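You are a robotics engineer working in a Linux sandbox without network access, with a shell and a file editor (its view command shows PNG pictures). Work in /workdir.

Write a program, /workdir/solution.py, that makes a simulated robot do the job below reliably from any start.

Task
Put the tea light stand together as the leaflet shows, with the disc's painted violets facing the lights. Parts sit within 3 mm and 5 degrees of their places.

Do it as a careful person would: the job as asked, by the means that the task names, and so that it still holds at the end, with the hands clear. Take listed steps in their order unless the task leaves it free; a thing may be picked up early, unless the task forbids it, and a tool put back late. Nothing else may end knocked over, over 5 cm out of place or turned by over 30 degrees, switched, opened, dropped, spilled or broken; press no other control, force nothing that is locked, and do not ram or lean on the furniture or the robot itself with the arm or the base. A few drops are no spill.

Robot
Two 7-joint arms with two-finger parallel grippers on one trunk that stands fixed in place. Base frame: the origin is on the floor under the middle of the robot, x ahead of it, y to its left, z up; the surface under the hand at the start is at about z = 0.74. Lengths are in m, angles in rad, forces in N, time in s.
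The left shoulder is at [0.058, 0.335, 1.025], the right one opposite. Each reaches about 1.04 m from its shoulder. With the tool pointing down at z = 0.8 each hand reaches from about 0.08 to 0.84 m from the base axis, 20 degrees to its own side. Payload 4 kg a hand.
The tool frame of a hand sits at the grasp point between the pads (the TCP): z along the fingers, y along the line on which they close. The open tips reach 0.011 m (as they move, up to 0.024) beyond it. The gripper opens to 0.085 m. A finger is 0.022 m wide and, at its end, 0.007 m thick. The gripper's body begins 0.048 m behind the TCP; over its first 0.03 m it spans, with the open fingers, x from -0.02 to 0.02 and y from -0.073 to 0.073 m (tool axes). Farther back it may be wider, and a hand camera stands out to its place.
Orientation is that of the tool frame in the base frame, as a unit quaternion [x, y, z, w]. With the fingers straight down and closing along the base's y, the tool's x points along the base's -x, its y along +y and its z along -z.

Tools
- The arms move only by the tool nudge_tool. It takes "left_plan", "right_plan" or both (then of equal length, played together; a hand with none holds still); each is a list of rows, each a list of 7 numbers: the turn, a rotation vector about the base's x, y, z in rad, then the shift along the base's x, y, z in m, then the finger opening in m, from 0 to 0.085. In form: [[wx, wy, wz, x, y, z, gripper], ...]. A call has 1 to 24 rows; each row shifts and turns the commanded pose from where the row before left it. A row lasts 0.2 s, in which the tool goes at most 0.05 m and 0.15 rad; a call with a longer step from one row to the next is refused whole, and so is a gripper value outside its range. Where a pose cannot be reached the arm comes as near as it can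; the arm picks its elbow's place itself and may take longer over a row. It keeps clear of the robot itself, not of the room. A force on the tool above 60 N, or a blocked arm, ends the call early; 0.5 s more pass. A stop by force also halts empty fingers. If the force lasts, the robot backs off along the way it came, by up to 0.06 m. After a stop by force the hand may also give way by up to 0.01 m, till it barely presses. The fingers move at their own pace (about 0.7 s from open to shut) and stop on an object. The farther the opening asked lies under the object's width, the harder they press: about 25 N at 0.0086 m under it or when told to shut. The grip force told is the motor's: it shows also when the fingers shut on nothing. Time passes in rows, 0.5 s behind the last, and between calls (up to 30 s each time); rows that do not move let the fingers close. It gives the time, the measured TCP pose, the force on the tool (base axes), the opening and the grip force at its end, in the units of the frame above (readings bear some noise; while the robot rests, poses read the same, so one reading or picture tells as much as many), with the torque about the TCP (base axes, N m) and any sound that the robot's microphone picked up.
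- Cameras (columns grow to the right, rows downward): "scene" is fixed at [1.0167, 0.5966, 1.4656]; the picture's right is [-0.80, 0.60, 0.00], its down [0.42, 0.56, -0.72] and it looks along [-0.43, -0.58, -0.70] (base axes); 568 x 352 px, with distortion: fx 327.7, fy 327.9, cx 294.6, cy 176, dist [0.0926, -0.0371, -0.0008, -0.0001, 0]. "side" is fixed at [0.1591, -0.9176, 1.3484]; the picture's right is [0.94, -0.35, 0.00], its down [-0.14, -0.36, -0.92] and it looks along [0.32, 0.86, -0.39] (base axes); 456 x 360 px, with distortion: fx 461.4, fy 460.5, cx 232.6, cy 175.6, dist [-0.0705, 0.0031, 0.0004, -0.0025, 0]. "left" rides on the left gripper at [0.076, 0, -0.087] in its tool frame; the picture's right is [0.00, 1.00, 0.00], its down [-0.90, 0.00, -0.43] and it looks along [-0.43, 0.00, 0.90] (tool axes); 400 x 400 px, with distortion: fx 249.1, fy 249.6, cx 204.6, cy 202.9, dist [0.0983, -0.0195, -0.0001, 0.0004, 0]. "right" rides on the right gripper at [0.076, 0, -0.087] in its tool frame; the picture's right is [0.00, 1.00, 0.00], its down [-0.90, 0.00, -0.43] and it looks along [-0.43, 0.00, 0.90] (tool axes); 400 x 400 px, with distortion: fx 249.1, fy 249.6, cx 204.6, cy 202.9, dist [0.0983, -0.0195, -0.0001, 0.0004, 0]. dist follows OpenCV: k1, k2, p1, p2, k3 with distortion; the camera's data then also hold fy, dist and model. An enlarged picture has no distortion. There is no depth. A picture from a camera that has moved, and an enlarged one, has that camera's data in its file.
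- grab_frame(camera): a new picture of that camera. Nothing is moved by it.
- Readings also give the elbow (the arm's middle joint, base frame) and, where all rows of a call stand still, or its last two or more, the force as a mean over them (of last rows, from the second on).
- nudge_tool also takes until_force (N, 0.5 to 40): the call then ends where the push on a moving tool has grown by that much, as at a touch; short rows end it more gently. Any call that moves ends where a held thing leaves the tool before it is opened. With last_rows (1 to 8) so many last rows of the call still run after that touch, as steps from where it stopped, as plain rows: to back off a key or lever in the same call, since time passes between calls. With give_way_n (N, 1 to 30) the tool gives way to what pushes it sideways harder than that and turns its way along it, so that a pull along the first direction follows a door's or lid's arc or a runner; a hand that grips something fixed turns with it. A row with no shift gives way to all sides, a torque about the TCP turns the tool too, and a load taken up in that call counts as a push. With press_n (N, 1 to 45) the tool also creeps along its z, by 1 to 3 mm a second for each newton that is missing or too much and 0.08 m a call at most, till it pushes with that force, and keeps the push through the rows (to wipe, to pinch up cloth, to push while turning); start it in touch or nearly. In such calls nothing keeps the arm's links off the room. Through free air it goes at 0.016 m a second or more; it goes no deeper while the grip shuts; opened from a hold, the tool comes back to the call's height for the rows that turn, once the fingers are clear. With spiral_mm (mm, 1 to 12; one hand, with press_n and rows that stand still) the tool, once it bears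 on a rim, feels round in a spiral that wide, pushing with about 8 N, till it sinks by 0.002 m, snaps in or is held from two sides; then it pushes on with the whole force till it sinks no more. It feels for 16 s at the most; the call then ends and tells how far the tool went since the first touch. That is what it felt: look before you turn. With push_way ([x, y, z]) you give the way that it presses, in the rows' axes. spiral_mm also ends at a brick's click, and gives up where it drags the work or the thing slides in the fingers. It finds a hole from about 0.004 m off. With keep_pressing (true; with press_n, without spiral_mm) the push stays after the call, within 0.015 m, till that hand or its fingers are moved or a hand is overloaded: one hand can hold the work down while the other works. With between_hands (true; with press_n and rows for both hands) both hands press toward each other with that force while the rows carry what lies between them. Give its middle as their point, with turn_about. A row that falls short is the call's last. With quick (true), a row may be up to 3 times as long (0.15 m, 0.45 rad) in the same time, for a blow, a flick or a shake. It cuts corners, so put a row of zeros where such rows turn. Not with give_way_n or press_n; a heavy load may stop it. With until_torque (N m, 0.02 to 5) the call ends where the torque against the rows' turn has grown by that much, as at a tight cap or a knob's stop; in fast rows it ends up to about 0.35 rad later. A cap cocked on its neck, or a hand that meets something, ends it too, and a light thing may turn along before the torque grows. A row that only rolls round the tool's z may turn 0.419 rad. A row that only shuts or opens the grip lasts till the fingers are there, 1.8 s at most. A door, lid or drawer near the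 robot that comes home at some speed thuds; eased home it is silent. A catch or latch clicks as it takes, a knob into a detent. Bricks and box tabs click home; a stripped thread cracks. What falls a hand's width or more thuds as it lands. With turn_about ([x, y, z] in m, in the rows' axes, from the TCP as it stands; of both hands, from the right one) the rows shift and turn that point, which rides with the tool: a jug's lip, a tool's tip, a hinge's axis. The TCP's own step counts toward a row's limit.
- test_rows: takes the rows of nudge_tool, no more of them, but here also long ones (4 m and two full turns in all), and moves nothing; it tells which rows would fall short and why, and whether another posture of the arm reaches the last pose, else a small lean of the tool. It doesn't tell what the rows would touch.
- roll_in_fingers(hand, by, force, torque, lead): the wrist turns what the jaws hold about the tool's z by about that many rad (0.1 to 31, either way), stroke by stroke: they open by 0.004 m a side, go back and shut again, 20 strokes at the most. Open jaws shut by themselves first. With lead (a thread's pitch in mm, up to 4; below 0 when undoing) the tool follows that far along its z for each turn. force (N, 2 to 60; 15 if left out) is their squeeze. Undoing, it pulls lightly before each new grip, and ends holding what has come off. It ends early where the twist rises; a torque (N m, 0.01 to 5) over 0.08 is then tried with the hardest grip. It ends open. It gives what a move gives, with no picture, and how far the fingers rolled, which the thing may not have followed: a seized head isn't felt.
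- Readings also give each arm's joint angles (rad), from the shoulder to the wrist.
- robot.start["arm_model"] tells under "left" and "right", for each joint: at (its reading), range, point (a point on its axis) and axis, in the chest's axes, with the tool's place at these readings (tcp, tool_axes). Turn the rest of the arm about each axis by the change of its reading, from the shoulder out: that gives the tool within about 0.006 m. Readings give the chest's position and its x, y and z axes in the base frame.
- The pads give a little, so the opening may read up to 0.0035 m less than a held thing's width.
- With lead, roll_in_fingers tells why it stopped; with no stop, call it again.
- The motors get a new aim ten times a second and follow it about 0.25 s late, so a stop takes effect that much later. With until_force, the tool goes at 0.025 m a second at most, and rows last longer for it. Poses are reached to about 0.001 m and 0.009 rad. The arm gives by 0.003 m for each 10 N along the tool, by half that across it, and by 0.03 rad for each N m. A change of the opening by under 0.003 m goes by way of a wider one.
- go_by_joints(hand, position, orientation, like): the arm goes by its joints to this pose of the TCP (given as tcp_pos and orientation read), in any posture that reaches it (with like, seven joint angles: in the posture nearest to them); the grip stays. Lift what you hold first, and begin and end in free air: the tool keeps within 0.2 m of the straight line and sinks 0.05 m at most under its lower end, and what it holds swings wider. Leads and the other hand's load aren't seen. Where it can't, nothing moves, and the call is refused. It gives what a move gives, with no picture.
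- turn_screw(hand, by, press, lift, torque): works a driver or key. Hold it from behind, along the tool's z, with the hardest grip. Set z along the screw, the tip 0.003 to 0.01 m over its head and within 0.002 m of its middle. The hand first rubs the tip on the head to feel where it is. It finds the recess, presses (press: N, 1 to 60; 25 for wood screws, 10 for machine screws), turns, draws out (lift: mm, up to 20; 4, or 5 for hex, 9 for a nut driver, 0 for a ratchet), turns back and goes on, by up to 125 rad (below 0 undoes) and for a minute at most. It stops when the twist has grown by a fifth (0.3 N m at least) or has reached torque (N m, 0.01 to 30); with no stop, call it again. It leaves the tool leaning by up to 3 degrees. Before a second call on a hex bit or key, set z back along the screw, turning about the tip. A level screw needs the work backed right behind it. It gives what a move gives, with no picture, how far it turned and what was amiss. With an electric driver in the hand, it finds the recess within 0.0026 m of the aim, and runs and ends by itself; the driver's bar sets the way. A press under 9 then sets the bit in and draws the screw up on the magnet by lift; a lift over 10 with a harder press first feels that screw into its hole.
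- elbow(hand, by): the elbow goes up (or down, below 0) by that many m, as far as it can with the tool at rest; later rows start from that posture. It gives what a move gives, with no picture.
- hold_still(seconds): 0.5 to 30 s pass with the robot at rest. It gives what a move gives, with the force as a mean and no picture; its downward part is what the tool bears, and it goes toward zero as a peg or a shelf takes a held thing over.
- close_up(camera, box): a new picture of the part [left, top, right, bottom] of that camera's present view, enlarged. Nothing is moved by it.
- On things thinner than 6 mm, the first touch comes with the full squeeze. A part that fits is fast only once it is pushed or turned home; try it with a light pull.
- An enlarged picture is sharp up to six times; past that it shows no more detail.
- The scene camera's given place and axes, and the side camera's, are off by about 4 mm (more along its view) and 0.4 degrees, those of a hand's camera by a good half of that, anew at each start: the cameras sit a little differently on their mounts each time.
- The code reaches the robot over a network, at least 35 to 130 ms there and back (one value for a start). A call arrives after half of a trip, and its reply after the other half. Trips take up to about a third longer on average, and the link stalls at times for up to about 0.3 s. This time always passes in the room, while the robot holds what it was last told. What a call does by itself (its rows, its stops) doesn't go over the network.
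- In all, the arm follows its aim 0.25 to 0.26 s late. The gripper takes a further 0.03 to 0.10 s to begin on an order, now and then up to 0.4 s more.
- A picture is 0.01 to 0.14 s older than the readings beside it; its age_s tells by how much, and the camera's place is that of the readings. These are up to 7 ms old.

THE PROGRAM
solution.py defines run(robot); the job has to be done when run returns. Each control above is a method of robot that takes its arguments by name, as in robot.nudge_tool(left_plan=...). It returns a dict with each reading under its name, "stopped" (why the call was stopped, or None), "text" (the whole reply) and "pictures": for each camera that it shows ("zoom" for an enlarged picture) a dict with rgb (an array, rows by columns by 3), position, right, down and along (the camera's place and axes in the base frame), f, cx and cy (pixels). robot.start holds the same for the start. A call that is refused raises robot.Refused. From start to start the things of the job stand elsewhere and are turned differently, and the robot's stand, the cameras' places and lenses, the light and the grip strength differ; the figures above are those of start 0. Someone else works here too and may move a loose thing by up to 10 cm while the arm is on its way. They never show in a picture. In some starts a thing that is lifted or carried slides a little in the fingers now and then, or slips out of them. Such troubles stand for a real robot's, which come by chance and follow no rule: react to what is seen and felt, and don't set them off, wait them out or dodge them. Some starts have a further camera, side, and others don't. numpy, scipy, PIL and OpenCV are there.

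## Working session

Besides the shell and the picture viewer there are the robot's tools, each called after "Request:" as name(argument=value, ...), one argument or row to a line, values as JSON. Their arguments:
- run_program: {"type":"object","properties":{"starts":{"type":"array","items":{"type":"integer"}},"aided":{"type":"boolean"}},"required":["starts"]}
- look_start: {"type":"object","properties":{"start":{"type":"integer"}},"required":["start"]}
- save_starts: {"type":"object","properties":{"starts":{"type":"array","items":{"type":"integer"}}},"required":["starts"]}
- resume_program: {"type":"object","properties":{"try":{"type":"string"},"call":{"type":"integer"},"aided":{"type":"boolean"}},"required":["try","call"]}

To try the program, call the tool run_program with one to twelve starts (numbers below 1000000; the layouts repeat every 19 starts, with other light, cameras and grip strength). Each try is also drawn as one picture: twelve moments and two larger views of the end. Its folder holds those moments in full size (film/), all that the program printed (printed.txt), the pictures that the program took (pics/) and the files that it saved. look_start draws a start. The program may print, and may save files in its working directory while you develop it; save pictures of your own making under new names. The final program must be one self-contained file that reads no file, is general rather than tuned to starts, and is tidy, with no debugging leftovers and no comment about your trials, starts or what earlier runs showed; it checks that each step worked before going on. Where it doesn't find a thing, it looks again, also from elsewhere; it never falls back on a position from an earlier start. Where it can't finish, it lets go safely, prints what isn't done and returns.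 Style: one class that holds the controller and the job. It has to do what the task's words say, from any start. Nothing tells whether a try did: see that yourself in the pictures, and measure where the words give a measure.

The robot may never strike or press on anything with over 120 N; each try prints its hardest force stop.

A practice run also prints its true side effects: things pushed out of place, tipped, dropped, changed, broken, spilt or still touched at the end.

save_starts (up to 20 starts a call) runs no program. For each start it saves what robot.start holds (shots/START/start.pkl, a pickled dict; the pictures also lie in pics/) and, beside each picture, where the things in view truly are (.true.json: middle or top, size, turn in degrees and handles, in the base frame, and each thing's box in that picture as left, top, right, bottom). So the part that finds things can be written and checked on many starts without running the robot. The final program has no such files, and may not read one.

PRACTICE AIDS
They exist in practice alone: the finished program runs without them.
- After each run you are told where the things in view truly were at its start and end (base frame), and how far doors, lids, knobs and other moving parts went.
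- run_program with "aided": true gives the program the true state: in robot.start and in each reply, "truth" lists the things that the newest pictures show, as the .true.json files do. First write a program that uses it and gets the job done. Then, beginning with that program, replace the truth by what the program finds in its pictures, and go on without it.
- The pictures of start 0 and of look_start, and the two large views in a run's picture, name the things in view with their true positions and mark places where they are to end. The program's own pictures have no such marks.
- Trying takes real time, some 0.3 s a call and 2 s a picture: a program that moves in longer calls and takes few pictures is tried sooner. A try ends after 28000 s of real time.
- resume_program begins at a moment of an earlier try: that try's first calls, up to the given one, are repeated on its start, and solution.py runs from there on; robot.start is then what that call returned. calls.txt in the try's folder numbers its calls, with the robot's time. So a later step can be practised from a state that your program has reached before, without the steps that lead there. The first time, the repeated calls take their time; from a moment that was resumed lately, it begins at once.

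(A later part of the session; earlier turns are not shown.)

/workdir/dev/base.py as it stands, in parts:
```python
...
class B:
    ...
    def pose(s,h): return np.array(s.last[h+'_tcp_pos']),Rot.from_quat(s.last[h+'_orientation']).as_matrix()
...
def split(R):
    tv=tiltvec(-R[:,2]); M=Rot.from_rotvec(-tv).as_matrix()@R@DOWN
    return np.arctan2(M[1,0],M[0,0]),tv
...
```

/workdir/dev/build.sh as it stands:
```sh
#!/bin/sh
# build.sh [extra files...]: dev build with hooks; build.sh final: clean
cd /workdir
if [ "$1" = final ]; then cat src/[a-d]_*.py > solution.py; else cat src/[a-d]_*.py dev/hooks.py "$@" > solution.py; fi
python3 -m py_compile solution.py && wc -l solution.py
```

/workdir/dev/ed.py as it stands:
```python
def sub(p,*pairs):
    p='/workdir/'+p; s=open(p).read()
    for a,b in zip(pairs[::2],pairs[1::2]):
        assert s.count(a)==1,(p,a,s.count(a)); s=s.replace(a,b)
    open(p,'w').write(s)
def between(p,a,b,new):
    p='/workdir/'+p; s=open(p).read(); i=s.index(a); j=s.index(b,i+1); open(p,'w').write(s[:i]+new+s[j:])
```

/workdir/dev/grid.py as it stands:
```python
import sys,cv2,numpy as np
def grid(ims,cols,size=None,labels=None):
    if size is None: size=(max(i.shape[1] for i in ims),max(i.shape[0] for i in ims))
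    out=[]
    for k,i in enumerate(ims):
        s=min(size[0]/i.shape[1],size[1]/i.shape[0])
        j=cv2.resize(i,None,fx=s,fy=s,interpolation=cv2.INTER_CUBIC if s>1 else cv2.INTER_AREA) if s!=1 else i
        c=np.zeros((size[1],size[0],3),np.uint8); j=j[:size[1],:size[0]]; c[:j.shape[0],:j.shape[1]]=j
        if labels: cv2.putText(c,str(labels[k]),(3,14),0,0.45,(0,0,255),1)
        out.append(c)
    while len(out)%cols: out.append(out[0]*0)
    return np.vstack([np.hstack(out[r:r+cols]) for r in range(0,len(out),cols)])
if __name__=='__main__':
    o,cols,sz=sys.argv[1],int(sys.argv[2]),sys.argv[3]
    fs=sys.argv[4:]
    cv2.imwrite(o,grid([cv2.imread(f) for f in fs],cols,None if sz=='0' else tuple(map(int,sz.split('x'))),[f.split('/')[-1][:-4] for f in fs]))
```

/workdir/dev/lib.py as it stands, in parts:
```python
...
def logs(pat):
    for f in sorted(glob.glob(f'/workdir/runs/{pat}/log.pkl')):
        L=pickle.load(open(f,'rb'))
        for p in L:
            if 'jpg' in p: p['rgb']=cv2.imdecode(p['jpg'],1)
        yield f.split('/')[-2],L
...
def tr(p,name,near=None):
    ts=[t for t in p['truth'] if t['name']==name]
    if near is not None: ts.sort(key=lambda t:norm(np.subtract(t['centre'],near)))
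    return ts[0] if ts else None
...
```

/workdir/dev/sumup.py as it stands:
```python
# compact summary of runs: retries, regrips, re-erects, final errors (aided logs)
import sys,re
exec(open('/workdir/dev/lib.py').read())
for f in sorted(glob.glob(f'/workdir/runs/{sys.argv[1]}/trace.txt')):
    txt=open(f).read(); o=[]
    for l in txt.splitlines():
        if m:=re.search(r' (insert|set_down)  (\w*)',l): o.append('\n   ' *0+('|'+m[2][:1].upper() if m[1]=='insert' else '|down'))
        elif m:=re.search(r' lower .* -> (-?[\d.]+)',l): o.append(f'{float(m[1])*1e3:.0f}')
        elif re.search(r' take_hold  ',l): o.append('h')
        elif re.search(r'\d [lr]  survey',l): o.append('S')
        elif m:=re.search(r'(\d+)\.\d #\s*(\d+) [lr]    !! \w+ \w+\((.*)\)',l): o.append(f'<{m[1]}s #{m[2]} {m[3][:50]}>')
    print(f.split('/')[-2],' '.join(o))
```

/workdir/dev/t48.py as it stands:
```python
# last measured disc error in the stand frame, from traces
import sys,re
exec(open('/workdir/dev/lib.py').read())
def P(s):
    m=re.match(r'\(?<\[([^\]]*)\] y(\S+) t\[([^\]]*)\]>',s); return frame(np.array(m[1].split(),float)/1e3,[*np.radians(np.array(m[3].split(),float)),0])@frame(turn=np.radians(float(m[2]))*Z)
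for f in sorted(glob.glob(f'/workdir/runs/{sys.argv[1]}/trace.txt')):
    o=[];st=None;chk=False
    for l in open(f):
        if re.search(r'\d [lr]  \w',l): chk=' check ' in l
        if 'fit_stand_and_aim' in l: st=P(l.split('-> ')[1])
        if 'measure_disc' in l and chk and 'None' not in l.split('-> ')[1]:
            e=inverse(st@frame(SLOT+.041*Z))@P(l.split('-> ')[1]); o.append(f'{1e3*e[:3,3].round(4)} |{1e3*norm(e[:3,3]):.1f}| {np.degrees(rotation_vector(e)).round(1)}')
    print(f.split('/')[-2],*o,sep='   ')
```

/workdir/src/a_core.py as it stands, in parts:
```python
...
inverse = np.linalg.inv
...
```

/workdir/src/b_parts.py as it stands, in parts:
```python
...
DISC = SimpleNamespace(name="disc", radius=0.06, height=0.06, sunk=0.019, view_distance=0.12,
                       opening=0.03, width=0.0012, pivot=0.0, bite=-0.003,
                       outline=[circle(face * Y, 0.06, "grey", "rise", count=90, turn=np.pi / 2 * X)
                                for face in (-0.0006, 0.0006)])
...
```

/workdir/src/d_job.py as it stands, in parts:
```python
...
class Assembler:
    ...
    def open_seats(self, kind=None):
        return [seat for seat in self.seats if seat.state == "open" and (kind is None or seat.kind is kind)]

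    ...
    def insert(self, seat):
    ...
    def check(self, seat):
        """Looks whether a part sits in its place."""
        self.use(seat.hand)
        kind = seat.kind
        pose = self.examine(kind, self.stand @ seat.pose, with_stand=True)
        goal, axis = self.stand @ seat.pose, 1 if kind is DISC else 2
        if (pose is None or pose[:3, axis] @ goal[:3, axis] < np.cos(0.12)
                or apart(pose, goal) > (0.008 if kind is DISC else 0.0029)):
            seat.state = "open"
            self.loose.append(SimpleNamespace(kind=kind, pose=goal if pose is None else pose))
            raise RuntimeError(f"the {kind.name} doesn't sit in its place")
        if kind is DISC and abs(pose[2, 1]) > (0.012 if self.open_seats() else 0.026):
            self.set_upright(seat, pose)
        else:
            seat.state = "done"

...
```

```bash
cd /workdir && cat > /tmp/t.py <<'E'
exec(open('/workdir/dev/lib.py').read())
for n,L in logs('024_start239'):
    last=None
    for i,p in enumerate(L):
        d=tr(p,'finished violet disc'); s=tr(p,'tea light stand')
        if d and s:
            cur=(d['centre'],d['tilt'],d['yaw'],s['centre'],s['yaw'])
            if cur!=last: print(i,p['tag'],cur)
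            last=cur
E
python3 /tmp/t.py; grep -v travel runs/024_start239/trace.txt | tail -32 | cut -c1-260
```

```text
0 sweep ([0.526, 0.288, 0.81], 93, -76.0, [0.559, 0.071, 0.755], -95.0)
32 measure_load ([0.527, 0.288, 0.839], 93, -77.0, [0.559, 0.071, 0.755], -95.0)
33 measure_load ([0.6, 0.068, 0.859], 90, -95.0, [0.559, 0.071, 0.755], -95.0)
35 measure_load ([0.599, 0.067, 0.811], 90, -95.0, [0.559, 0.071, 0.755], -95.0)
36 examine ([0.599, 0.07, 0.811], 90, -96.0, [0.559, 0.071, 0.755], -95.0)
48 examine ([0.599, 0.068, 0.811], 90, -96.0, [0.559, 0.071, 0.755], -95.0)
90 measure_load ([0.602, 0.068, 0.811], 86, -95.0, [0.558, 0.071, 0.755], -96.0)
102 measure_load ([0.602, 0.069, 0.811], 86, -95.0, [0.558, 0.071, 0.755], -96.0)
123 examine ([0.597, 0.07, 0.811], 91, -96.0, [0.558, 0.071, 0.755], -96.0)
 359.7 #112 r        carry [[579, -182, 826], [508, -130, 831], [454, -78, 835], [431, -26, 840], [442, 25, 845], [483, 76, 852], [542, 128, 862]]
 364.6 #113 r        fit_held_round v chimney <[542.3 128.7 855.8] y5.7 t[ 0.  -0.5]> <[542.9 128.9 875. ] y25.4 t[-0.3 -0.2]> -> <[542.9 128.9 875. ] y25.4 t[-0.3 -0.2]> 0.0s
 364.6 #113 r        measure_load  -> None <[542.3 128.7 855.8] y5.7 t[ 0.  -0.5]> w 0.0514 F [-0.3, -0.5, -0.9] in <[  0.8  -0.1 -19.1] y-19.7 t[-0.3 -0.4]> TRUE imney [0.544, 0.129, 0.842] t0
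 364.6 #113 r      hover -> <[543.  128.7 823.7] y25.6 t[-0.  0.]> <[542.3 128.7 855.8] y5.7 t[ 0.  -0.5]> w 0.0514 F [-0.3, -0.5, -0.9] in <[  0.8  -0.1 -19.1] y-19.7 t[-0.3 -0.4]> TRUE imney [0.544, 0.129, 0.842] t0
 364.6 #114 r      fit_stand (v) <[557.2  70.9 770.7] y-95.8 t[-0.  0.]> -> (<[557.3  70.7 770.7] y-95.8 t[-0.  0.]> [0.81]) 0.2s
 368.3 #114 r      creep  (<[542.4 128.5 836.6] y5.9 t[ 0.3 -0.3]> <[542.4 128.5 826.6] y5.9 t[ 0.3 -0.3]> <[542.4 128.5 820.6] y5.9 t[ 0.3 -0.3]>) 0.0050 4 -> False <[542.3 129.6 819.8] y6.1 t[ 0.  -0.4]> w 0.0514 F [1.6, 0.7, -0.2] in <[  0.8  -0.1 -19.1] y-
 372.5 #114 r      creep  (<[542.4 128.5 798.6] y5.9 t[ 0.3 -0.3]>) 0.0013 4 -> True <[541.8 127.6 804.7] y6.1 t[ 0.5 -0.2]> w 0.0514 F [0.6, -0.4, 2.0] in <[  0.8  -0.1 -19.1] y-19.7 t[-0.3 -0.4]> TRUE imney [0.543, 0.128, 0.791] t0
 372.5 #115 r      fit_held_round v chimney <[542.  127.4 805. ] y6.2 t[ 0.4 -0.2]> <[542.7 127.5 824.2] y25.9 t[0.1 0.1]> -> <[542.7 127.5 824.2] y25.9 t[0.2 0.1]> 0.0s
 372.5 #115 r      measure_load  -> None <[542.  127.4 805. ] y6.2 t[ 0.4 -0.2]> w 0.0514 F [0.6, -0.4, 2.0] in <[  0.8  -0.1 -19.2] y-19.7 t[-0.2 -0.3]> TRUE imney [0.543, 0.128, 0.791] t0
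 372.5 #115 r      lower  <[543.  128.6 823.7] y25.6 t[-0.  0.]> -> 0.0005 <[542.  127.4 805. ] y6.2 t[ 0.4 -0.2]> w 0.0514 F [0.6, -0.4, 2.0] in <[  0.8  -0.1 -19.2] y-19.7 t[-0.2 -0.3]> TRUE imney [0.543, 0.128, 0.791] t0
 372.5 #115 r      let_go  <[543.  128.6 823.7] y25.6 t[-0.  0.]>
 374.7 #115 r        grip  0.0640 -> None <[542.7 126.4 805.2] y6.2 t[ 0.6 -0.2]> w 0.0638 F [-0.6, -0.1, -0.6] in  TRUE imney [0.544, 0.128, 0.79] t0
 376.7 #115 r      let_go -> None <[541.8 128.4 880.3] y6.2 t[ 0.6 -0.2]> w 0.0638 F [-0.1, 0.0, 0.2] in  TRUE imney [0.544, 0.128, 0.79] t0
 376.7 #115 r  check  chimney<[-56. -20.  53.] y0.0 t[0. 0.]>
 384.3 #119 r    fit_stand_and_aim (v v) <[557.2  70.9 770.7] y-95.8 t[-0.  0.]> 0.0000 -> (<[557.1  71.  770.4] y-95.8 t[-0.  0.]> <[ 0. -0.  0.] y0.0 t[-0. -0.]> 0.9567) 0.3s
 384.3 #119 r    measure_round (v v) chimney <[543.  128.7 823.7] y-95.8 t[-0.  0.]> -> <[542.5 127.3 824.1] y-0.0 t[-0. -0.]> 0.1s
 384.3 #119 r  check  disc<[ 0. 40. 41.] y0.0 t[0. 0.]>
 400.9 #123 l    fit_stand_and_aim (v v) <[557.1  71.  770.4] y-95.8 t[-0.  0.]> 0.0000 -> (<[559.1  70.  769.5] y-95.6 t[-0.  0.]> <[ 0. -0.  0.] y0.0 t[-0. -0.]> 0.7011) 0.3s
 400.9 #123 l    measure_disc (v v) <[596.9  66.9 811.4] y-95.8 t[-0.  0.]> -> <[602.9  68.2 810.3] y-95.7 t[0.4 3.8]> 0.0s
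 400.9 #123 l    take_hold  disc<[ 0. 40. 41.] y0.0 t[0. 0.]> <[599.1  68.  810.5] y-95.6 t[-1.9  0.2]> <[599.2  69.  837.8] y-95.6 t[-1.9  0.2]>
 408.9 #123 l      creep  (<[599.3  70.7 889.8] y-95.6 t[-1.9  0.2]> <[599.2  69.  837.8] y-95.6 t[-1.9  0.2]>) 0.0050 4 -> False <[598.3  67.6 837.3] y-95.4 t[-1.7 -0.1]> w 0.03 F [0.0, 0.2, -1.2] in  TRUE  disc [0.602, 0.069, 0.811] t86
 410.3 #123 l      grip  0.0000 -> None <[599.   67.6 837.3] y-95.4 t[-1.8  0. ]> w 0.0011 F [-0.2, -0.4, 1.0] in  TRUE  disc [0.598, 0.07, 0.811] t90
 410.3 #123 l    take_hold -> None <[599.   67.6 837.3] y-95.4 t[-1.8  0. ]> w 0.0011 F [-0.2, -0.4, 1.0] in <[-1.3 -0.  26.8] y-0.0 t[0.  0.1]> TRUE  disc [0.598, 0.07, 0.811] t90
 410.3 #123 l    let_go  <[598.9  66.1 810.5] y-95.6 t[-0.  0.]>
 411.5 #123 l      hold_plumb  <[598.9  66.1 810.5] y-95.6 t[-0.  0.]> 0.8378 -> None <[598.4  65.6 837.4] y-95.6 t[-0.1 -0.1]> w 0.0011 F [1.4, -0.5, -0.3] in <[-1.3 -0.  26.8] y-0.0 t[0.  0.1]> TRUE  disc [0.598, 0.069, 0.811] t90
 412.5 #123 l      grip  0.0050 -> None <[597.5  65.4 837.6] y-95.6 t[-0.1 -0.1]> w 0.0049 F [0.7, -1.0, -0.3] in  TRUE  disc [0.598, 0.07, 0.811] t90
 414.3 #123 l      grip  0.0020 -> None <[597.5  65.4 837.7] y-95.6 t[-0.1 -0.1]> w 0.0019 F [0.1, -0.6, -1.2] in  TRUE  disc [0.597, 0.07, 0.811] t91
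 415.7 #123 l      grip  0.0300 -> None <[597.5  65.4 837.7] y-95.6 t[-0.1 -0.1]> w 0.0294 F [0.4, 0.2, -0.6] in  TRUE  disc [0.597, 0.07, 0.811] t91
 417.4 #123 l    let_go -> None <[596.8  65.8 909.4] y-95.6 t[-0.1 -0.1]> w 0.0294 F [0.4, -0.4, -0.5] in  TRUE  disc [0.597, 0.07, 0.811] t91
 417.4 #123 l  check  disc<[ 0. 40. 41.] y0.0 t[0. 0.]>
 425.5 #127 l    fit_stand_and_aim (v v) <[559.1  70.  769.5] y-95.6 t[-0.  0.]> 0.0000 -> (<[559.3  70.1 769.7] y-95.6 t[-0.  0.]> <[ 0.  0. -0.] y-0.0 t[ 0. -0.]> 0.8421) 0.3s
 425.5 #127 l    measure_disc (v v) <[598.9  66.1 810.5] y-95.6 t[-0.  0.]> -> <[597.8  68.9 810.8] y-95.8 t[-0.1 -1.3]> 0.0s
```

```bash
cd /workdir && grep -l slipped runs/*/printed.txt; cat > /tmp/e.py <<'E'
import sys; sys.path.insert(0,'/workdir/dev')
from ed import *
sub('src/d_job.py','''        if kind is DISC and abs(pose[2, 1]) > (0.012 if self.open_seats() else 0.026):
''','''        error = inverse(goal) @ pose
        if kind is DISC and (abs(error[1, 2]) > 0.013 or abs(error[1, 3]) > 0.0014):
''')
E
python3 /tmp/e.py && dev/build.sh
```

```text
runs/015_start190/printed.txt
runs/017_start203/printed.txt
runs/019_start211/printed.txt
runs/023_start228/printed.txt
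runs/023_start230/printed.txt
1686 solution.py
```

Request:
run_program(
  starts=[203,211,228,230],
  aided=true,
)

```text
start 203: the program ran to its end; ended at 391 s after 268 calls; force stops 0; side effects: none; picture: runs/025_start203/film.png
truly, at the start (base frame, m): tea light stand middle [0.528, 0.238, 0.755], turned -160.0 degrees; finished violet disc middle [0.58, 0.413, 0.81], turned -82.0 degrees; tea light middle [0.864, -0.135, 0.751], turned 161.0 degrees; glass chimney middle [0.442, 0.076, 0.772], turned 73.0 degrees; tea light middle [0.613, 0.003, 0.76], turned -179.0 degrees; glass chimney middle [0.48, -0.06, 0.772], turned 15.0 degrees; tea light board middle [0.613, -0.05, 0.744], turned -90.0 degrees; violet disc holder middle [0.583, 0.414, 0.756], turned -82.0 degrees
truly, at the end (base frame, m): tea light stand middle [0.528, 0.238, 0.755], turned -160.0 degrees; finished violet disc middle [0.544, 0.202, 0.811], turned -160.0 degrees; tea light middle [0.468, 0.238, 0.769], turned 150.0 degrees; glass chimney middle [0.573, 0.276, 0.79], turned 112.0 degrees; tea light middle [0.574, 0.276, 0.769], turned -147.0 degrees; glass chimney middle [0.468, 0.238, 0.79], turned 64.0 degrees; red tub middle [0.546, -0.647, 0.758], turned -87.0 degrees; brush box middle [0.57, -0.573, 0.75], turned 1.0 degrees; violet disc holder middle [0.582, 0.413, 0.756], turned -82.0 degrees
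The stand is assembled.

start 211: the program ran to its end; ended at 370 s after 243 calls; force stops 0; side effects: none; picture: runs/025_start211/film.png
truly, at the start (base frame, m): tea light stand middle [0.512, 0.199, 0.755], turned -50.0 degrees; finished violet disc middle [0.571, 0.412, 0.81], turned -87.0 degrees; tea light middle [0.472, 0.026, 0.758], turned 19.0 degrees; glass chimney middle [0.618, -0.156, 0.778], turned -75.0 degrees; tea light middle [0.579, -0.232, 0.751], turned 36.0 degrees; glass chimney middle [0.401, -0.018, 0.772], turned -35.0 degrees; violet disc holder middle [0.574, 0.412, 0.756], turned -87.0 degrees; tea light board middle [0.563, -0.05, 0.744], turned -90.0 degrees; tea light leaflet middle [0.794, 0.143, 0.873], turned -90.0 degrees
truly, at the end (base frame, m): tea light stand middle [0.511, 0.198, 0.755], turned -50.0 degrees; finished violet disc middle [0.54, 0.226, 0.811], turned -50.0 degrees; tea light middle [0.46, 0.228, 0.769], turned 172.0 degrees; glass chimney middle [0.459, 0.228, 0.79], turned 31.0 degrees; tea light middle [0.532, 0.143, 0.769], turned 40.0 degrees; glass chimney middle [0.531, 0.143, 0.79], turned -32.0 degrees; red tub middle [0.496, -0.647, 0.758], turned -87.0 degrees; brush box middle [0.52, -0.573, 0.75], turned 1.0 degrees; violet disc holder middle [0.573, 0.412, 0.756], turned -86.0 degrees
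The stand is assembled.

start 228: the program ran to its end; ended at 496 s after 334 calls; force stops 0; side effects: none; picture: runs/025_start228/film.png
truly, at the start (base frame, m): tea light stand middle [0.66, 0.167, 0.755], turned -140.0 degrees; finished violet disc middle [0.721, 0.396, 0.81], turned -94.0 degrees; tea light middle [0.48, -0.057, 0.751], turned 51.0 degrees; glass chimney middle [0.749, -0.057, 0.781], turned -106.0 degrees; tea light middle [0.65, -0.155, 0.756], turned 93.0 degrees; glass chimney middle [0.574, -0.031, 0.772], turned -33.0 degrees; tea light board middle [0.713, -0.05, 0.744], turned -90.0 degrees
truly, at the end (base frame, m): tea light stand middle [0.66, 0.166, 0.755], turned -140.0 degrees; finished violet disc middle [0.685, 0.136, 0.811], turned -140.0 degrees; tea light middle [0.689, 0.217, 0.769], turned 78.0 degrees; glass chimney middle [0.603, 0.146, 0.79], turned -95.0 degrees; tea light middle [0.604, 0.146, 0.769], turned -178.0 degrees; glass chimney middle [0.689, 0.217, 0.79], turned -6.0 degrees; red tub middle [0.646, -0.647, 0.758], turned -87.0 degrees; brush box middle [0.67, -0.573, 0.75], turned 1.0 degrees; violet disc holder middle [0.722, 0.396, 0.756], turned -94.0 degrees
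Setback: the tea light has been moved.
The stand is assembled.

start 230: the program ran to its end; ended at 397 s after 280 calls; force stops 0; side effects: none; picture: runs/025_start230/film.png
truly, at the start (base frame, m): tea light stand middle [0.512, 0.199, 0.755], turned -50.0 degrees; finished violet disc middle [0.571, 0.412, 0.81], turned -87.0 degrees; tea light middle [0.472, 0.026, 0.758], turned 19.0 degrees; glass chimney middle [0.618, -0.155, 0.778], turned -75.0 degrees; tea light middle [0.579, -0.232, 0.751], turned 36.0 degrees; glass chimney middle [0.402, -0.018, 0.772], turned -35.0 degrees; tea light board middle [0.563, -0.05, 0.744], turned -90.0 degrees; violet disc holder middle [0.574, 0.412, 0.756], turned -87.0 degrees; tea light leaflet middle [0.794, 0.144, 0.873], turned -90.0 degrees
truly, at the end (base frame, m): tea light stand middle [0.512, 0.2, 0.755], turned -51.0 degrees; finished violet disc middle [0.542, 0.226, 0.811], turned -51.0 degrees; tea light middle [0.46, 0.23, 0.769], turned 167.0 degrees; glass chimney middle [0.46, 0.229, 0.79], turned -23.0 degrees; tea light middle [0.532, 0.143, 0.769], turned 39.0 degrees; glass chimney middle [0.531, 0.143, 0.79], turned -28.0 degrees; red tub middle [0.496, -0.646, 0.758], turned -87.0 degrees; brush box middle [0.52, -0.573, 0.75], turned 1.0 degrees; violet disc holder middle [0.574, 0.412, 0.756], turned -87.0 degrees
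Setback: the chimney isn't where it was.
The stand is assembled.
```

```bash
cd /workdir && python3 dev/sumup.py '025*'; python3 dev/t48.py '025*'; dev/build.sh final && cp -r src dev/src_026 && grep -n "print\|open(" solution.py; grep -n "#" solution.py | grep -v -- "-----"
```

```text
025_start203 S h |D 0 h |T 0 h |T -0 h |C -0 h h h |C 0
025_start211 S h h |D 0 h |T 1 h |T 2 h |C 0 h |C 1
025_start228 S h |D 0 h h <167s #47 'the tea light has been moved'> S h |T 1 h |T 1 h |C 1 h h |C 1
025_start230 S h |D 1 h |T 1 h |T 3 h |C 2 <268s #80 "the chimney isn't where it was"> S h |C 2
025_start203   [-2.3 -0.7 -0.1] |2.4| [0.2 0.  0.1]   [-2.1 -0.4  0.1] |2.1| [ 0.1 -0.   0.1]
025_start211   [-2.2  0.5  0.4] |2.3| [-0.1 -0.   0. ]   [-2.5 -0.1  0.2] |2.5| [ 0.2 -0.1  0. ]
025_start228   [-2.6 -0.3 -0.1] |2.6| [ 0.8 -0.   0.4]   [-2.5  0.   0.2] |2.5| [-0.2  0.1  0. ]   [-0.1 -0.1  0.1] |0.2| [0.6 0.  0.2]
025_start230   [-0.7  0.7  0.1] |1.0| [-0.1 -0.  -0.2]   [-0.5  0.3  0.5] |0.8| [ 0.1  0.  -0.3]
1601 solution.py
686:def printed_points(views):
707:    """The leaflet is the steep printed plane of cream paper. Its frame lies mid-foot, x pointing behind it."""
708:    points = printed_points(views)
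1587:            print(f"Setback: {setback}.")
1597:        print(f"Not in place: {', '.join(self.undone())}." if self.undone() else "The stand is assembled.")
14:# The robot
279:# Stand: origin in the middle of its top, x along the slot, y from the recesses toward the slot.
291:# A part reaches `height` below its origin and sits `sunk` deep in the stand. The fingers come at it with `opening`,
292:# close to `width` on the point `pivot` below the origin, and reach `bite` beyond that point.
293:# Lights and chimneys: origin in the middle of the upper rim, z up the axis.
304:# Disc: origin in its middle, the violets facing -y, z up as in the leaflet, with the half flower beside it.
314:# Edges of the open finger pads, in the tool frame.
842:LEFTMOST = 0.51  # farther out, the hand or the elbow would come near the wall beside the table
1019:SURVEY_STATIONS = [(0.47, 0.35, 3.8, -0.1), (0.44, 0.24, 3.1, -0.1), (0.51, 0.2, 2.5, -0.1),  # x, y, yaw, tilt
1368:            return  # the closer look calls for another route
1398:        landed = inverse(self.tool()) @ grasp  # the pads centre the part, so only an error along them remains
1505:            self.grip(opening)  # a second, gentle pinch steadies the disc
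```

Request:
run_program(
  starts=[244,245,246,247,248,249,250,251,252,253,254,255],
)

```text
start 244: the program ran to its end; ended at 368 s after 253 calls; force stops 0; side effects: none; picture: runs/026_start244/film.png
truly, at the start (base frame, m): tea light stand middle [0.626, 0.049, 0.755], turned 16.0 degrees; finished violet disc middle [0.677, 0.291, 0.81], turned -63.0 degrees; tea light middle [0.57, 0.174, 0.751], turned -9.0 degrees; glass chimney middle [0.554, -0.095, 0.772], turned 153.0 degrees; tea light middle [0.684, -0.31, 0.751], turned 79.0 degrees; glass chimney middle [0.499, -0.182, 0.772], turned 116.0 degrees; violet disc holder middle [0.679, 0.292, 0.756], turned -63.0 degrees; tea light board middle [0.699, -0.155, 0.744], turned -90.0 degrees
truly, at the end (base frame, m): tea light stand middle [0.626, 0.049, 0.755], turned 16.0 degrees; finished violet disc middle [0.617, 0.088, 0.811], turned 16.0 degrees; tea light middle [0.685, 0.045, 0.769], turned -12.0 degrees; glass chimney middle [0.579, 0.015, 0.79], turned 165.0 degrees; tea light middle [0.578, 0.015, 0.769], turned 106.0 degrees; glass chimney middle [0.686, 0.046, 0.79], turned 157.0 degrees; brush box middle [0.67, -0.673, 0.75], turned 1.0 degrees; red tub middle [0.646, -0.746, 0.758], turned -87.0 degrees
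The stand is assembled.

start 245: the program ran to its end; ended at 453 s after 315 calls; force stops 0; side effects: none; picture: runs/026_start245/film.png
truly, at the start (base frame, m): tea light stand middle [0.522, 0.037, 0.755], turned -33.0 degrees; finished violet disc middle [0.564, 0.238, 0.81], turned -107.0 degrees; tea light middle [0.499, -0.333, 0.751], turned -128.0 degrees; glass chimney middle [0.391, -0.231, 0.772], turned -135.0 degrees; tea light middle [0.375, -0.141, 0.751], turned 148.0 degrees; glass chimney middle [0.69, -0.23, 0.772], turned 158.0 degrees; violet disc holder middle [0.566, 0.237, 0.756], turned -107.0 degrees; tea light board middle [0.563, -0.2, 0.744], turned -90.0 degrees; tea light leaflet middle [0.795, 0.124, 0.873], turned -92.0 degrees
truly, at the end (base frame, m): tea light stand middle [0.522, 0.037, 0.755], turned -33.0 degrees; finished violet disc middle [0.546, 0.068, 0.811], turned -33.0 degrees; tea light middle [0.558, -0.011, 0.769], turned -98.0 degrees; glass chimney middle [0.464, 0.051, 0.79], turned -101.0 degrees; tea light middle [0.464, 0.051, 0.769], turned 163.0 degrees; glass chimney middle [0.558, -0.01, 0.79], turned -171.0 degrees; brush box middle [0.52, -0.723, 0.75], turned 1.0 degrees; red tub middle [0.496, -0.797, 0.758], turned -87.0 degrees; violet disc holder middle [0.566, 0.238, 0.756], turned -107.0 degrees
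Setback: the tea light has been moved.
The stand is assembled.

start 246: the program ran to its end; ended at 346 s after 241 calls; force stops 0; side effects: none; picture: runs/026_start246/film.png
truly, at the start (base frame, m): tea light stand middle [0.552, 0.152, 0.755], turned -84.0 degrees; finished violet disc middle [0.573, 0.352, 0.81], turned -90.0 degrees; tea light middle [0.56, -0.004, 0.758], turned -34.0 degrees; glass chimney middle [0.397, 0.151, 0.772], turned 125.0 degrees; tea light middle [0.691, -0.255, 0.751], turned -59.0 degrees; glass chimney middle [0.391, 0.003, 0.772], turned -92.0 degrees; violet disc holder middle [0.575, 0.352, 0.756], turned -90.0 degrees; tea light leaflet middle [0.796, 0.154, 0.873], turned -91.0 degrees; tea light board middle [0.563, -0.1, 0.744], turned -90.0 degrees
truly, at the end (base frame, m): tea light stand middle [0.552, 0.152, 0.755], turned -84.0 degrees; finished violet disc middle [0.592, 0.158, 0.811], turned -84.0 degrees; tea light middle [0.527, 0.205, 0.769], turned -97.0 degrees; glass chimney middle [0.527, 0.206, 0.79], turned 139.0 degrees; tea light middle [0.537, 0.094, 0.769], turned -29.0 degrees; glass chimney middle [0.538, 0.093, 0.79], turned -77.0 degrees; brush box middle [0.52, -0.623, 0.75], turned 1.0 degrees; red tub middle [0.496, -0.697, 0.758], turned -87.0 degrees; violet disc holder middle [0.573, 0.352, 0.756], turned -89.0 degrees
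The stand is assembled.

start 247: the program ran to its end; ended at 430 s after 284 calls; force stops 0; side effects: none; picture: runs/026_start247/film.png
truly, at the start (base frame, m): tea light stand middle [0.66, 0.168, 0.755], turned -140.0 degrees; finished violet disc middle [0.721, 0.397, 0.81], turned -94.0 degrees; tea light middle [0.48, -0.057, 0.751], turned 51.0 degrees; glass chimney middle [0.749, -0.057, 0.781], turned -106.0 degrees; tea light middle [0.65, -0.155, 0.756], turned 93.0 degrees; glass chimney middle [0.574, -0.031, 0.772], turned -33.0 degrees; tea light board middle [0.713, -0.05, 0.744], turned -90.0 degrees; violet disc holder middle [0.724, 0.396, 0.756], turned -94.0 degrees
truly, at the end (base frame, m): tea light stand middle [0.66, 0.168, 0.755], turned -140.0 degrees; finished violet disc middle [0.688, 0.139, 0.811], turned -139.0 degrees; tea light middle [0.69, 0.219, 0.769], turned 45.0 degrees; glass chimney middle [0.605, 0.147, 0.79], turned -97.0 degrees; tea light middle [0.604, 0.147, 0.769], turned 108.0 degrees; glass chimney middle [0.691, 0.22, 0.79], turned -9.0 degrees; red tub middle [0.646, -0.646, 0.758], turned -87.0 degrees; brush box middle [0.67, -0.573, 0.75], turned 1.0 degrees; violet disc holder middle [0.721, 0.397, 0.756], turned -94.0 degrees
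Setback: the tea light has been moved.
The stand is assembled.

start 248: the program ran to its end; ended at 388 s after 255 calls; force stops 0; side effects: none; picture: runs/026_start248/film.png
truly, at the start (base frame, m): tea light stand middle [0.465, 0.069, 0.755], turned 174.0 degrees; finished violet disc middle [0.596, 0.298, 0.81], turned -108.0 degrees; tea light middle [0.573, -0.199, 0.76], turned -139.0 degrees; glass chimney middle [0.415, -0.085, 0.772], turned 74.0 degrees; tea light middle [0.668, 0.136, 0.751], turned -102.0 degrees; glass chimney middle [0.588, -0.31, 0.772], turned -149.0 degrees; violet disc holder middle [0.599, 0.298, 0.756], turned -108.0 degrees; tea light board middle [0.613, -0.15, 0.744], turned -90.0 degrees; tea light leaflet middle [0.82, 0.126, 0.873], turned -93.0 degrees
truly, at the end (base frame, m): tea light stand middle [0.465, 0.069, 0.755], turned 174.0 degrees; finished violet disc middle [0.459, 0.03, 0.811], turned 173.0 degrees; tea light middle [0.523, 0.083, 0.769], turned -112.0 degrees; glass chimney middle [0.523, 0.082, 0.79], turned 99.0 degrees; tea light middle [0.413, 0.095, 0.769], turned -155.0 degrees; glass chimney middle [0.412, 0.095, 0.79], turned -92.0 degrees; brush box middle [0.57, -0.673, 0.75], turned 1.0 degrees; red tub middle [0.546, -0.746, 0.758], turned -87.0 degrees; violet disc holder middle [0.599, 0.298, 0.756], turned -108.0 degrees
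The stand is assembled.

start 249: the program ran to its end; ended at 340 s after 227 calls; force stops 0; side effects: none; picture: runs/026_start249/film.png
truly, at the start (base frame, m): tea light stand middle [0.512, 0.199, 0.755], turned -50.0 degrees; finished violet disc middle [0.571, 0.412, 0.81], turned -87.0 degrees; tea light middle [0.472, 0.026, 0.758], turned 19.0 degrees; glass chimney middle [0.618, -0.156, 0.778], turned -75.0 degrees; tea light middle [0.579, -0.232, 0.751], turned 36.0 degrees; glass chimney middle [0.401, -0.018, 0.772], turned -35.0 degrees; tea light board middle [0.563, -0.05, 0.744], turned -90.0 degrees; violet disc holder middle [0.574, 0.412, 0.756], turned -87.0 degrees; tea light leaflet middle [0.794, 0.143, 0.873], turned -90.0 degrees
truly, at the end (base frame, m): tea light stand middle [0.511, 0.198, 0.755], turned -50.0 degrees; finished violet disc middle [0.542, 0.224, 0.811], turned -50.0 degrees; tea light middle [0.461, 0.229, 0.769], turned -179.0 degrees; glass chimney middle [0.461, 0.228, 0.79], turned 27.0 degrees; tea light middle [0.532, 0.143, 0.769], turned 34.0 degrees; glass chimney middle [0.533, 0.142, 0.79], turned -37.0 degrees; red tub middle [0.496, -0.647, 0.758], turned -87.0 degrees; brush box middle [0.52, -0.573, 0.75], turned 1.0 degrees; violet disc holder middle [0.573, 0.412, 0.756], turned -87.0 degrees
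The stand is assembled.

start 250: the program ran to its end; ended at 348 s after 240 calls; force stops 0; side effects: none; picture: runs/026_start250/film.png
truly, at the start (base frame, m): tea light stand middle [0.545, 0.122, 0.755], turned -100.0 degrees; finished violet disc middle [0.561, 0.314, 0.81], turned -91.0 degrees; tea light middle [0.557, -0.043, 0.756], turned 120.0 degrees; glass chimney middle [0.421, -0.019, 0.772], turned 10.0 degrees; tea light middle [0.684, -0.31, 0.751], turned -177.0 degrees; glass chimney middle [0.476, -0.296, 0.772], turned 171.0 degrees; tea light board middle [0.563, -0.146, 0.744], turned -94.0 degrees; violet disc holder middle [0.564, 0.314, 0.756], turned -91.0 degrees; tea light leaflet middle [0.787, 0.135, 0.873], turned -95.0 degrees
truly, at the end (base frame, m): tea light stand middle [0.545, 0.122, 0.755], turned -100.0 degrees; finished violet disc middle [0.585, 0.115, 0.811], turned -100.0 degrees; tea light middle [0.535, 0.18, 0.769], turned -166.0 degrees; glass chimney middle [0.535, 0.18, 0.79], turned 26.0 degrees; tea light middle [0.515, 0.07, 0.769], turned -146.0 degrees; glass chimney middle [0.515, 0.071, 0.79], turned -159.0 degrees; brush box middle [0.52, -0.673, 0.75], turned 1.0 degrees; red tub middle [0.496, -0.746, 0.758], turned -87.0 degrees; violet disc holder middle [0.565, 0.314, 0.756], turned -91.0 degrees
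The stand is assembled.

start 251: the program ran to its end; ended at 383 s after 254 calls; force stops 0; side effects: none; picture: runs/026_start251/film.png
truly, at the start (base frame, m): tea light stand middle [0.592, 0.188, 0.755], turned 9.0 degrees; finished violet disc middle [0.621, 0.36, 0.81], turned -92.0 degrees; tea light middle [0.675, -0.17, 0.76], turned 151.0 degrees; glass chimney middle [0.641, -0.085, 0.781], turned -118.0 degrees; tea light middle [0.506, -0.195, 0.758], turned 140.0 degrees; glass chimney middle [0.432, -0.049, 0.772], turned 92.0 degrees; violet disc holder middle [0.623, 0.359, 0.756], turned -92.0 degrees; tea light board middle [0.584, -0.108, 0.744], turned -81.0 degrees; tea light leaflet middle [0.851, 0.128, 0.873], turned -92.0 degrees
truly, at the end (base frame, m): tea light stand middle [0.592, 0.189, 0.755], turned 9.0 degrees; finished violet disc middle [0.583, 0.227, 0.811], turned 9.0 degrees; tea light middle [0.539, 0.16, 0.769], turned -180.0 degrees; glass chimney middle [0.539, 0.16, 0.79], turned -24.0 degrees; tea light middle [0.65, 0.177, 0.769], turned -142.0 degrees; glass chimney middle [0.651, 0.177, 0.79], turned 126.0 degrees; brush box middle [0.57, -0.623, 0.75], turned 1.0 degrees; red tub middle [0.546, -0.696, 0.758], turned -87.0 degrees; violet disc holder middle [0.622, 0.36, 0.756], turned -92.0 degrees
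The stand is assembled.

start 252: the program ran to its end; ended at 352 s after 238 calls; force stops 0; side effects: none; picture: runs/026_start252/film.png
truly, at the start (base frame, m): tea light stand middle [0.452, 0.158, 0.755], turned -35.0 degrees; finished violet disc middle [0.604, 0.35, 0.81], turned -89.0 degrees; tea light middle [0.508, -0.23, 0.751], turned -116.0 degrees; glass chimney middle [0.488, -0.045, 0.772], turned 77.0 degrees; tea light middle [0.684, -0.144, 0.76], turned 26.0 degrees; glass chimney middle [0.598, -0.233, 0.772], turned 74.0 degrees; violet disc holder middle [0.606, 0.35, 0.756], turned -89.0 degrees; tea light board middle [0.617, -0.085, 0.744], turned -89.0 degrees; tea light leaflet middle [0.849, 0.202, 0.873], turned -81.0 degrees
truly, at the end (base frame, m): tea light stand middle [0.453, 0.158, 0.755], turned -34.0 degrees; finished violet disc middle [0.477, 0.19, 0.811], turned -34.0 degrees; tea light middle [0.488, 0.11, 0.769], turned -87.0 degrees; glass chimney middle [0.395, 0.173, 0.79], turned 106.0 degrees; tea light middle [0.395, 0.174, 0.769], turned 70.0 degrees; glass chimney middle [0.489, 0.111, 0.79], turned 102.0 degrees; brush box middle [0.57, -0.623, 0.75], turned 1.0 degrees; red tub middle [0.546, -0.696, 0.758], turned -87.0 degrees; violet disc holder middle [0.606, 0.35, 0.756], turned -89.0 degrees
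The stand is assembled.

start 253: the program ran to its end; ended at 415 s after 283 calls; force stops 0; side effects: none; picture: runs/026_start253/film.png
truly, at the start (base frame, m): tea light stand middle [0.561, 0.056, 0.755], turned 148.0 degrees; finished violet disc middle [0.644, 0.26, 0.81], turned -59.0 degrees; tea light middle [0.699, -0.148, 0.76], turned 150.0 degrees; glass chimney middle [0.487, -0.139, 0.772], turned 49.0 degrees; tea light middle [0.77, -0.359, 0.751], turned 176.0 degrees; glass chimney middle [0.675, -0.368, 0.772], turned -75.0 degrees; violet disc holder middle [0.646, 0.261, 0.756], turned -59.0 degrees; tea light board middle [0.663, -0.2, 0.744], turned -90.0 degrees; tea light leaflet middle [0.901, 0.04, 0.873], turned -95.0 degrees
truly, at the end (base frame, m): tea light stand middle [0.56, 0.055, 0.755], turned 148.0 degrees; finished violet disc middle [0.537, 0.022, 0.811], turned 148.0 degrees; tea light middle [0.618, 0.043, 0.769], turned 161.0 degrees; glass chimney middle [0.523, 0.102, 0.79], turned 60.0 degrees; tea light middle [0.524, 0.102, 0.769], turned 142.0 degrees; glass chimney middle [0.618, 0.043, 0.79], turned -48.0 degrees; brush box middle [0.62, -0.723, 0.75], turned 1.0 degrees; red tub middle [0.596, -0.796, 0.758], turned -87.0 degrees
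The stand is assembled.

start 254: the program ran to its end; ended at 368 s after 263 calls; force stops 0; side effects: none; picture: runs/026_start254/film.png
truly, at the start (base frame, m): tea light stand middle [0.535, 0.119, 0.755], turned -66.0 degrees; finished violet disc middle [0.555, 0.315, 0.81], turned -90.0 degrees; tea light middle [0.461, -0.066, 0.755], turned -150.0 degrees; glass chimney middle [0.649, -0.227, 0.779], turned 165.0 degrees; tea light middle [0.566, -0.302, 0.751], turned 121.0 degrees; glass chimney middle [0.46, -0.183, 0.778], turned -168.0 degrees; violet disc holder middle [0.558, 0.315, 0.756], turned -90.0 degrees; tea light leaflet middle [0.791, 0.152, 0.873], turned -98.0 degrees; tea light board middle [0.563, -0.15, 0.744], turned -90.0 degrees
truly, at the end (base frame, m): tea light stand middle [0.535, 0.119, 0.755], turned -66.0 degrees; finished violet disc middle [0.571, 0.137, 0.811], turned -66.0 degrees; tea light middle [0.493, 0.162, 0.769], turned -117.0 degrees; glass chimney middle [0.494, 0.162, 0.79], turned -147.0 degrees; tea light middle [0.54, 0.06, 0.769], turned 155.0 degrees; glass chimney middle [0.539, 0.058, 0.79], turned -134.0 degrees; brush box middle [0.52, -0.673, 0.75], turned 1.0 degrees; red tub middle [0.496, -0.746, 0.758], turned -87.0 degrees; violet disc holder middle [0.558, 0.315, 0.756], turned -90.0 degrees
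The stand is assembled.

start 255: the program ran to its end; ended at 349 s after 233 calls; force stops 0; side effects: none; picture: runs/026_start255/film.png
truly, at the start (base frame, m): tea light stand middle [0.485, 0.115, 0.755], turned 160.0 degrees; finished violet disc middle [0.532, 0.294, 0.81], turned -81.0 degrees; tea light middle [0.37, -0.125, 0.751], turned 161.0 degrees; glass chimney middle [0.511, -0.303, 0.772], turned 179.0 degrees; tea light middle [0.592, -0.309, 0.751], turned 8.0 degrees; glass chimney middle [0.411, -0.23, 0.772], turned 67.0 degrees; violet disc holder middle [0.535, 0.295, 0.756], turned -81.0 degrees; tea light board middle [0.563, -0.15, 0.744], turned -90.0 degrees; tea light leaflet middle [0.805, 0.052, 0.873], turned -92.0 degrees
truly, at the end (base frame, m): tea light stand middle [0.485, 0.114, 0.755], turned 160.0 degrees; finished violet disc middle [0.474, 0.076, 0.811], turned 160.0 degrees; tea light middle [0.44, 0.153, 0.769], turned -160.0 degrees; glass chimney middle [0.439, 0.152, 0.79], turned -142.0 degrees; tea light middle [0.545, 0.114, 0.769], turned 48.0 degrees; glass chimney middle [0.546, 0.114, 0.79], turned 107.0 degrees; brush box middle [0.52, -0.673, 0.75], turned 1.0 degrees; red tub middle [0.496, -0.747, 0.758], turned -87.0 degrees; violet disc holder middle [0.535, 0.295, 0.756], turned -81.0 degrees
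The stand is assembled.
```

```bash
cd /workdir && cat > dev/ends.py <<'E'
import numpy as np,sys
# lines: start sx sy syaw  dx dy dyaw  then 4 x y pairs
for l in sys.stdin:
    v=list(map(float,l.split())); s=np.array(v[1:3]); a=np.radians(v[3]); R=np.array([[np.cos(a),np.sin(a)],[-np.sin(a),np.cos(a)]])
    d=R@(np.array(v[4:6])-s)-[0,40]; o=[]
    for i in range(4):
        p=R@(np.array(v[7+2*i:9+2*i])-s); o.append(np.hypot(abs(p[0])-56,p[1]+20))
    print(int(v[0]),'disc',d.round(1),round(np.hypot(*d),1),'dyaw',v[6]-v[3],'others',np.round(o,1))
E
python3 dev/ends.py <<'E'
244 626 49 16 617 88 16 685 45 579 15 578 15 686 46
245 522 37 -33 546 68 -33 558 -11 464 51 464 51 558 -10
246 552 152 -84 592 158 -84 527 205 527 206 537 94 538 93
247 660 168 -140 688 139 -139 690 219 605 147 604 147 691 220
248 465 69 174 459 30 173 523 83 523 82 413 95 412 95
249 511 198 -50 542 224 -50 461 229 461 228 532 143 533 142
250 545 122 -100 585 115 -100 535 180 535 180 515 70 515 71
251 592 189 9 583 227 9 539 160 539 160 650 177 651 177
252 453 158 -34 477 190 -34 488 110 395 173 395 174 489 111
253 560 55 148 537 22 148 618 43 523 102 524 102 618 43
254 535 119 -66 571 137 -66 493 162 494 162 540 60 539 58
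255 485 114 160 474 76 160 440 153 439 152 545 114 546 114
E
ls runs/026_start245/pics | tail -8; cat runs/026_start245/pics/$(ls runs/026_start245/pics | grep json | tail -1)
```

```text
244 disc [ 2.1 -0. ] 2.1 dyaw 0.0 others [0.4 1.5 0.7 1. ]
245 disc [ 3.2 -0.9] 3.4 dyaw 0.0 others [0.7 0.3 0.3 0.3]
246 disc [-1.8  0.4] 1.8 dyaw 0.0 others [1.  0.8 1.  1.2]
247 disc [-2.8  0.2] 2.8 dyaw 1.0 others [0.3 0.8 0.4 1.2]
248 disc [ 1.9 -0.6] 2.0 dyaw -1.0 others [0.2 1.1 1.6 0.7]
249 disc [0.  0.5] 0.5 dyaw 0.0 others [1.6 1.3 0.8 1.3]
250 disc [-0.1  0.6] 0.6 dyaw 0.0 others [0.6 0.6 0.7 0.9]
251 disc [-2.9 -1.1] 3.1 dyaw 0.0 others [1.  1.  1.1 1.2]
252 disc [ 2.  -0.1] 2.0 dyaw 0.0 others [0.3 0.5 1.3 1.2]
253 disc [2.  0.2] 2.0 dyaw 0.0 others [0.7 0.4 1.  0.7]
254 disc [-1.8  0.2] 1.8 dyaw 0.0 others [1.  0.1 0.6 1.8]
255 disc [-2.7 -0.5] 2.7 dyaw 0.0 others [1.3 0.2 0.6 1.6]
347_zoom.json
347_zoom.png
348_zoom.json
348_zoom.png
350_zoom.json
350_zoom.png
351_zoom.json
351_zoom.png
{"position": [0.5819, 0.1346, 1.0174], "right": [0.866, -0.4999, 0.0016], "down": [-0.4512, -0.7803, 0.4332], "along": [-0.2153, -0.3759, -0.9013], "f": 455.1, "cx": 208.9, "cy": 202.3, "age_s": 0.056}
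```

View /workdir/runs/026_start245/film.png

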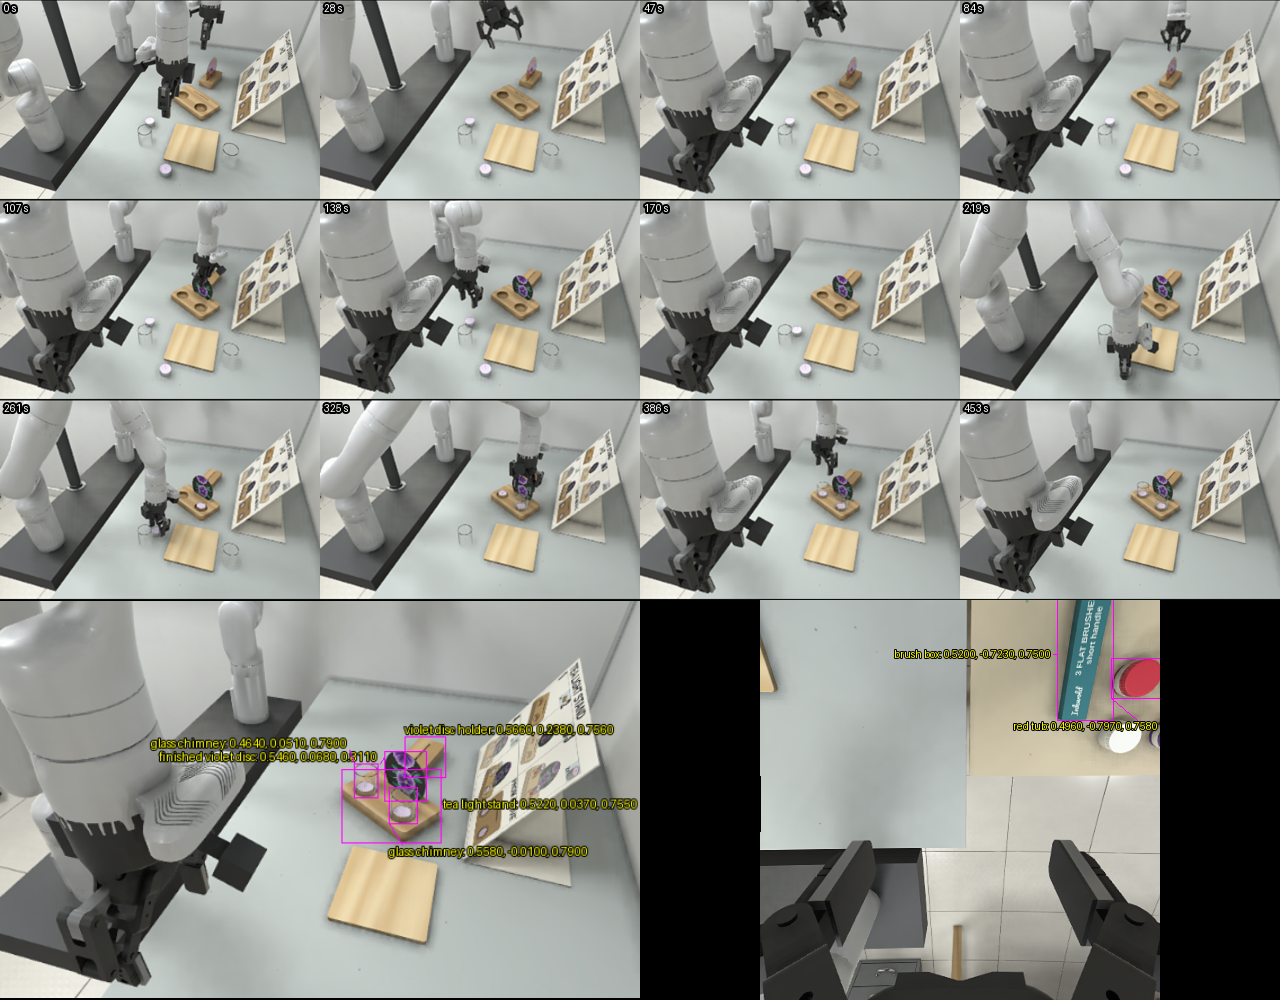

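```bash
cd /workdir && head -12 runs/026_start245/calls.txt | cut -c1-160; tail -9 runs/026_start245/calls.txt | cut -c1-160; ls runs/026_start245/pics | grep -c zoom.png; grep -c close_up runs/026_start245/calls.txt; ls runs/026_start245/pics | head -20 | tr '\n' ' '
```

```text
1 1.4 s nudge_tool
2 7.9 s go_by_joints
3 9.3 s nudge_tool
4 16.0 s go_by_joints
5 18.0 s nudge_tool
6 18.1 s close_up
7 18.1 s close_up
8 20.1 s nudge_tool
9 20.2 s close_up
10 20.2 s close_up
11 22.0 s nudge_tool
12 22.1 s close_up
307 441.0 s nudge_tool
308 442.0 s nudge_tool
309 444.6 s nudge_tool
310 444.6 s close_up
311 444.7 s close_up
312 449.8 s nudge_tool
313 449.8 s close_up
314 449.9 s close_up
315 453.2 s nudge_tool
131
131
000_left.json 000_left.png 000_right.json 000_right.png 000_scene.json 000_scene.png 000_side.json 000_side.png 008_zoom.json 008_zoom.png 009_zoom.json 009_zoom.png 011_zoom.json 011_zoom.png 012_zoom.json 012_zoom.png 015_zoom.json 015_zoom.png 016_zoom.json 016_zoom.png 
```

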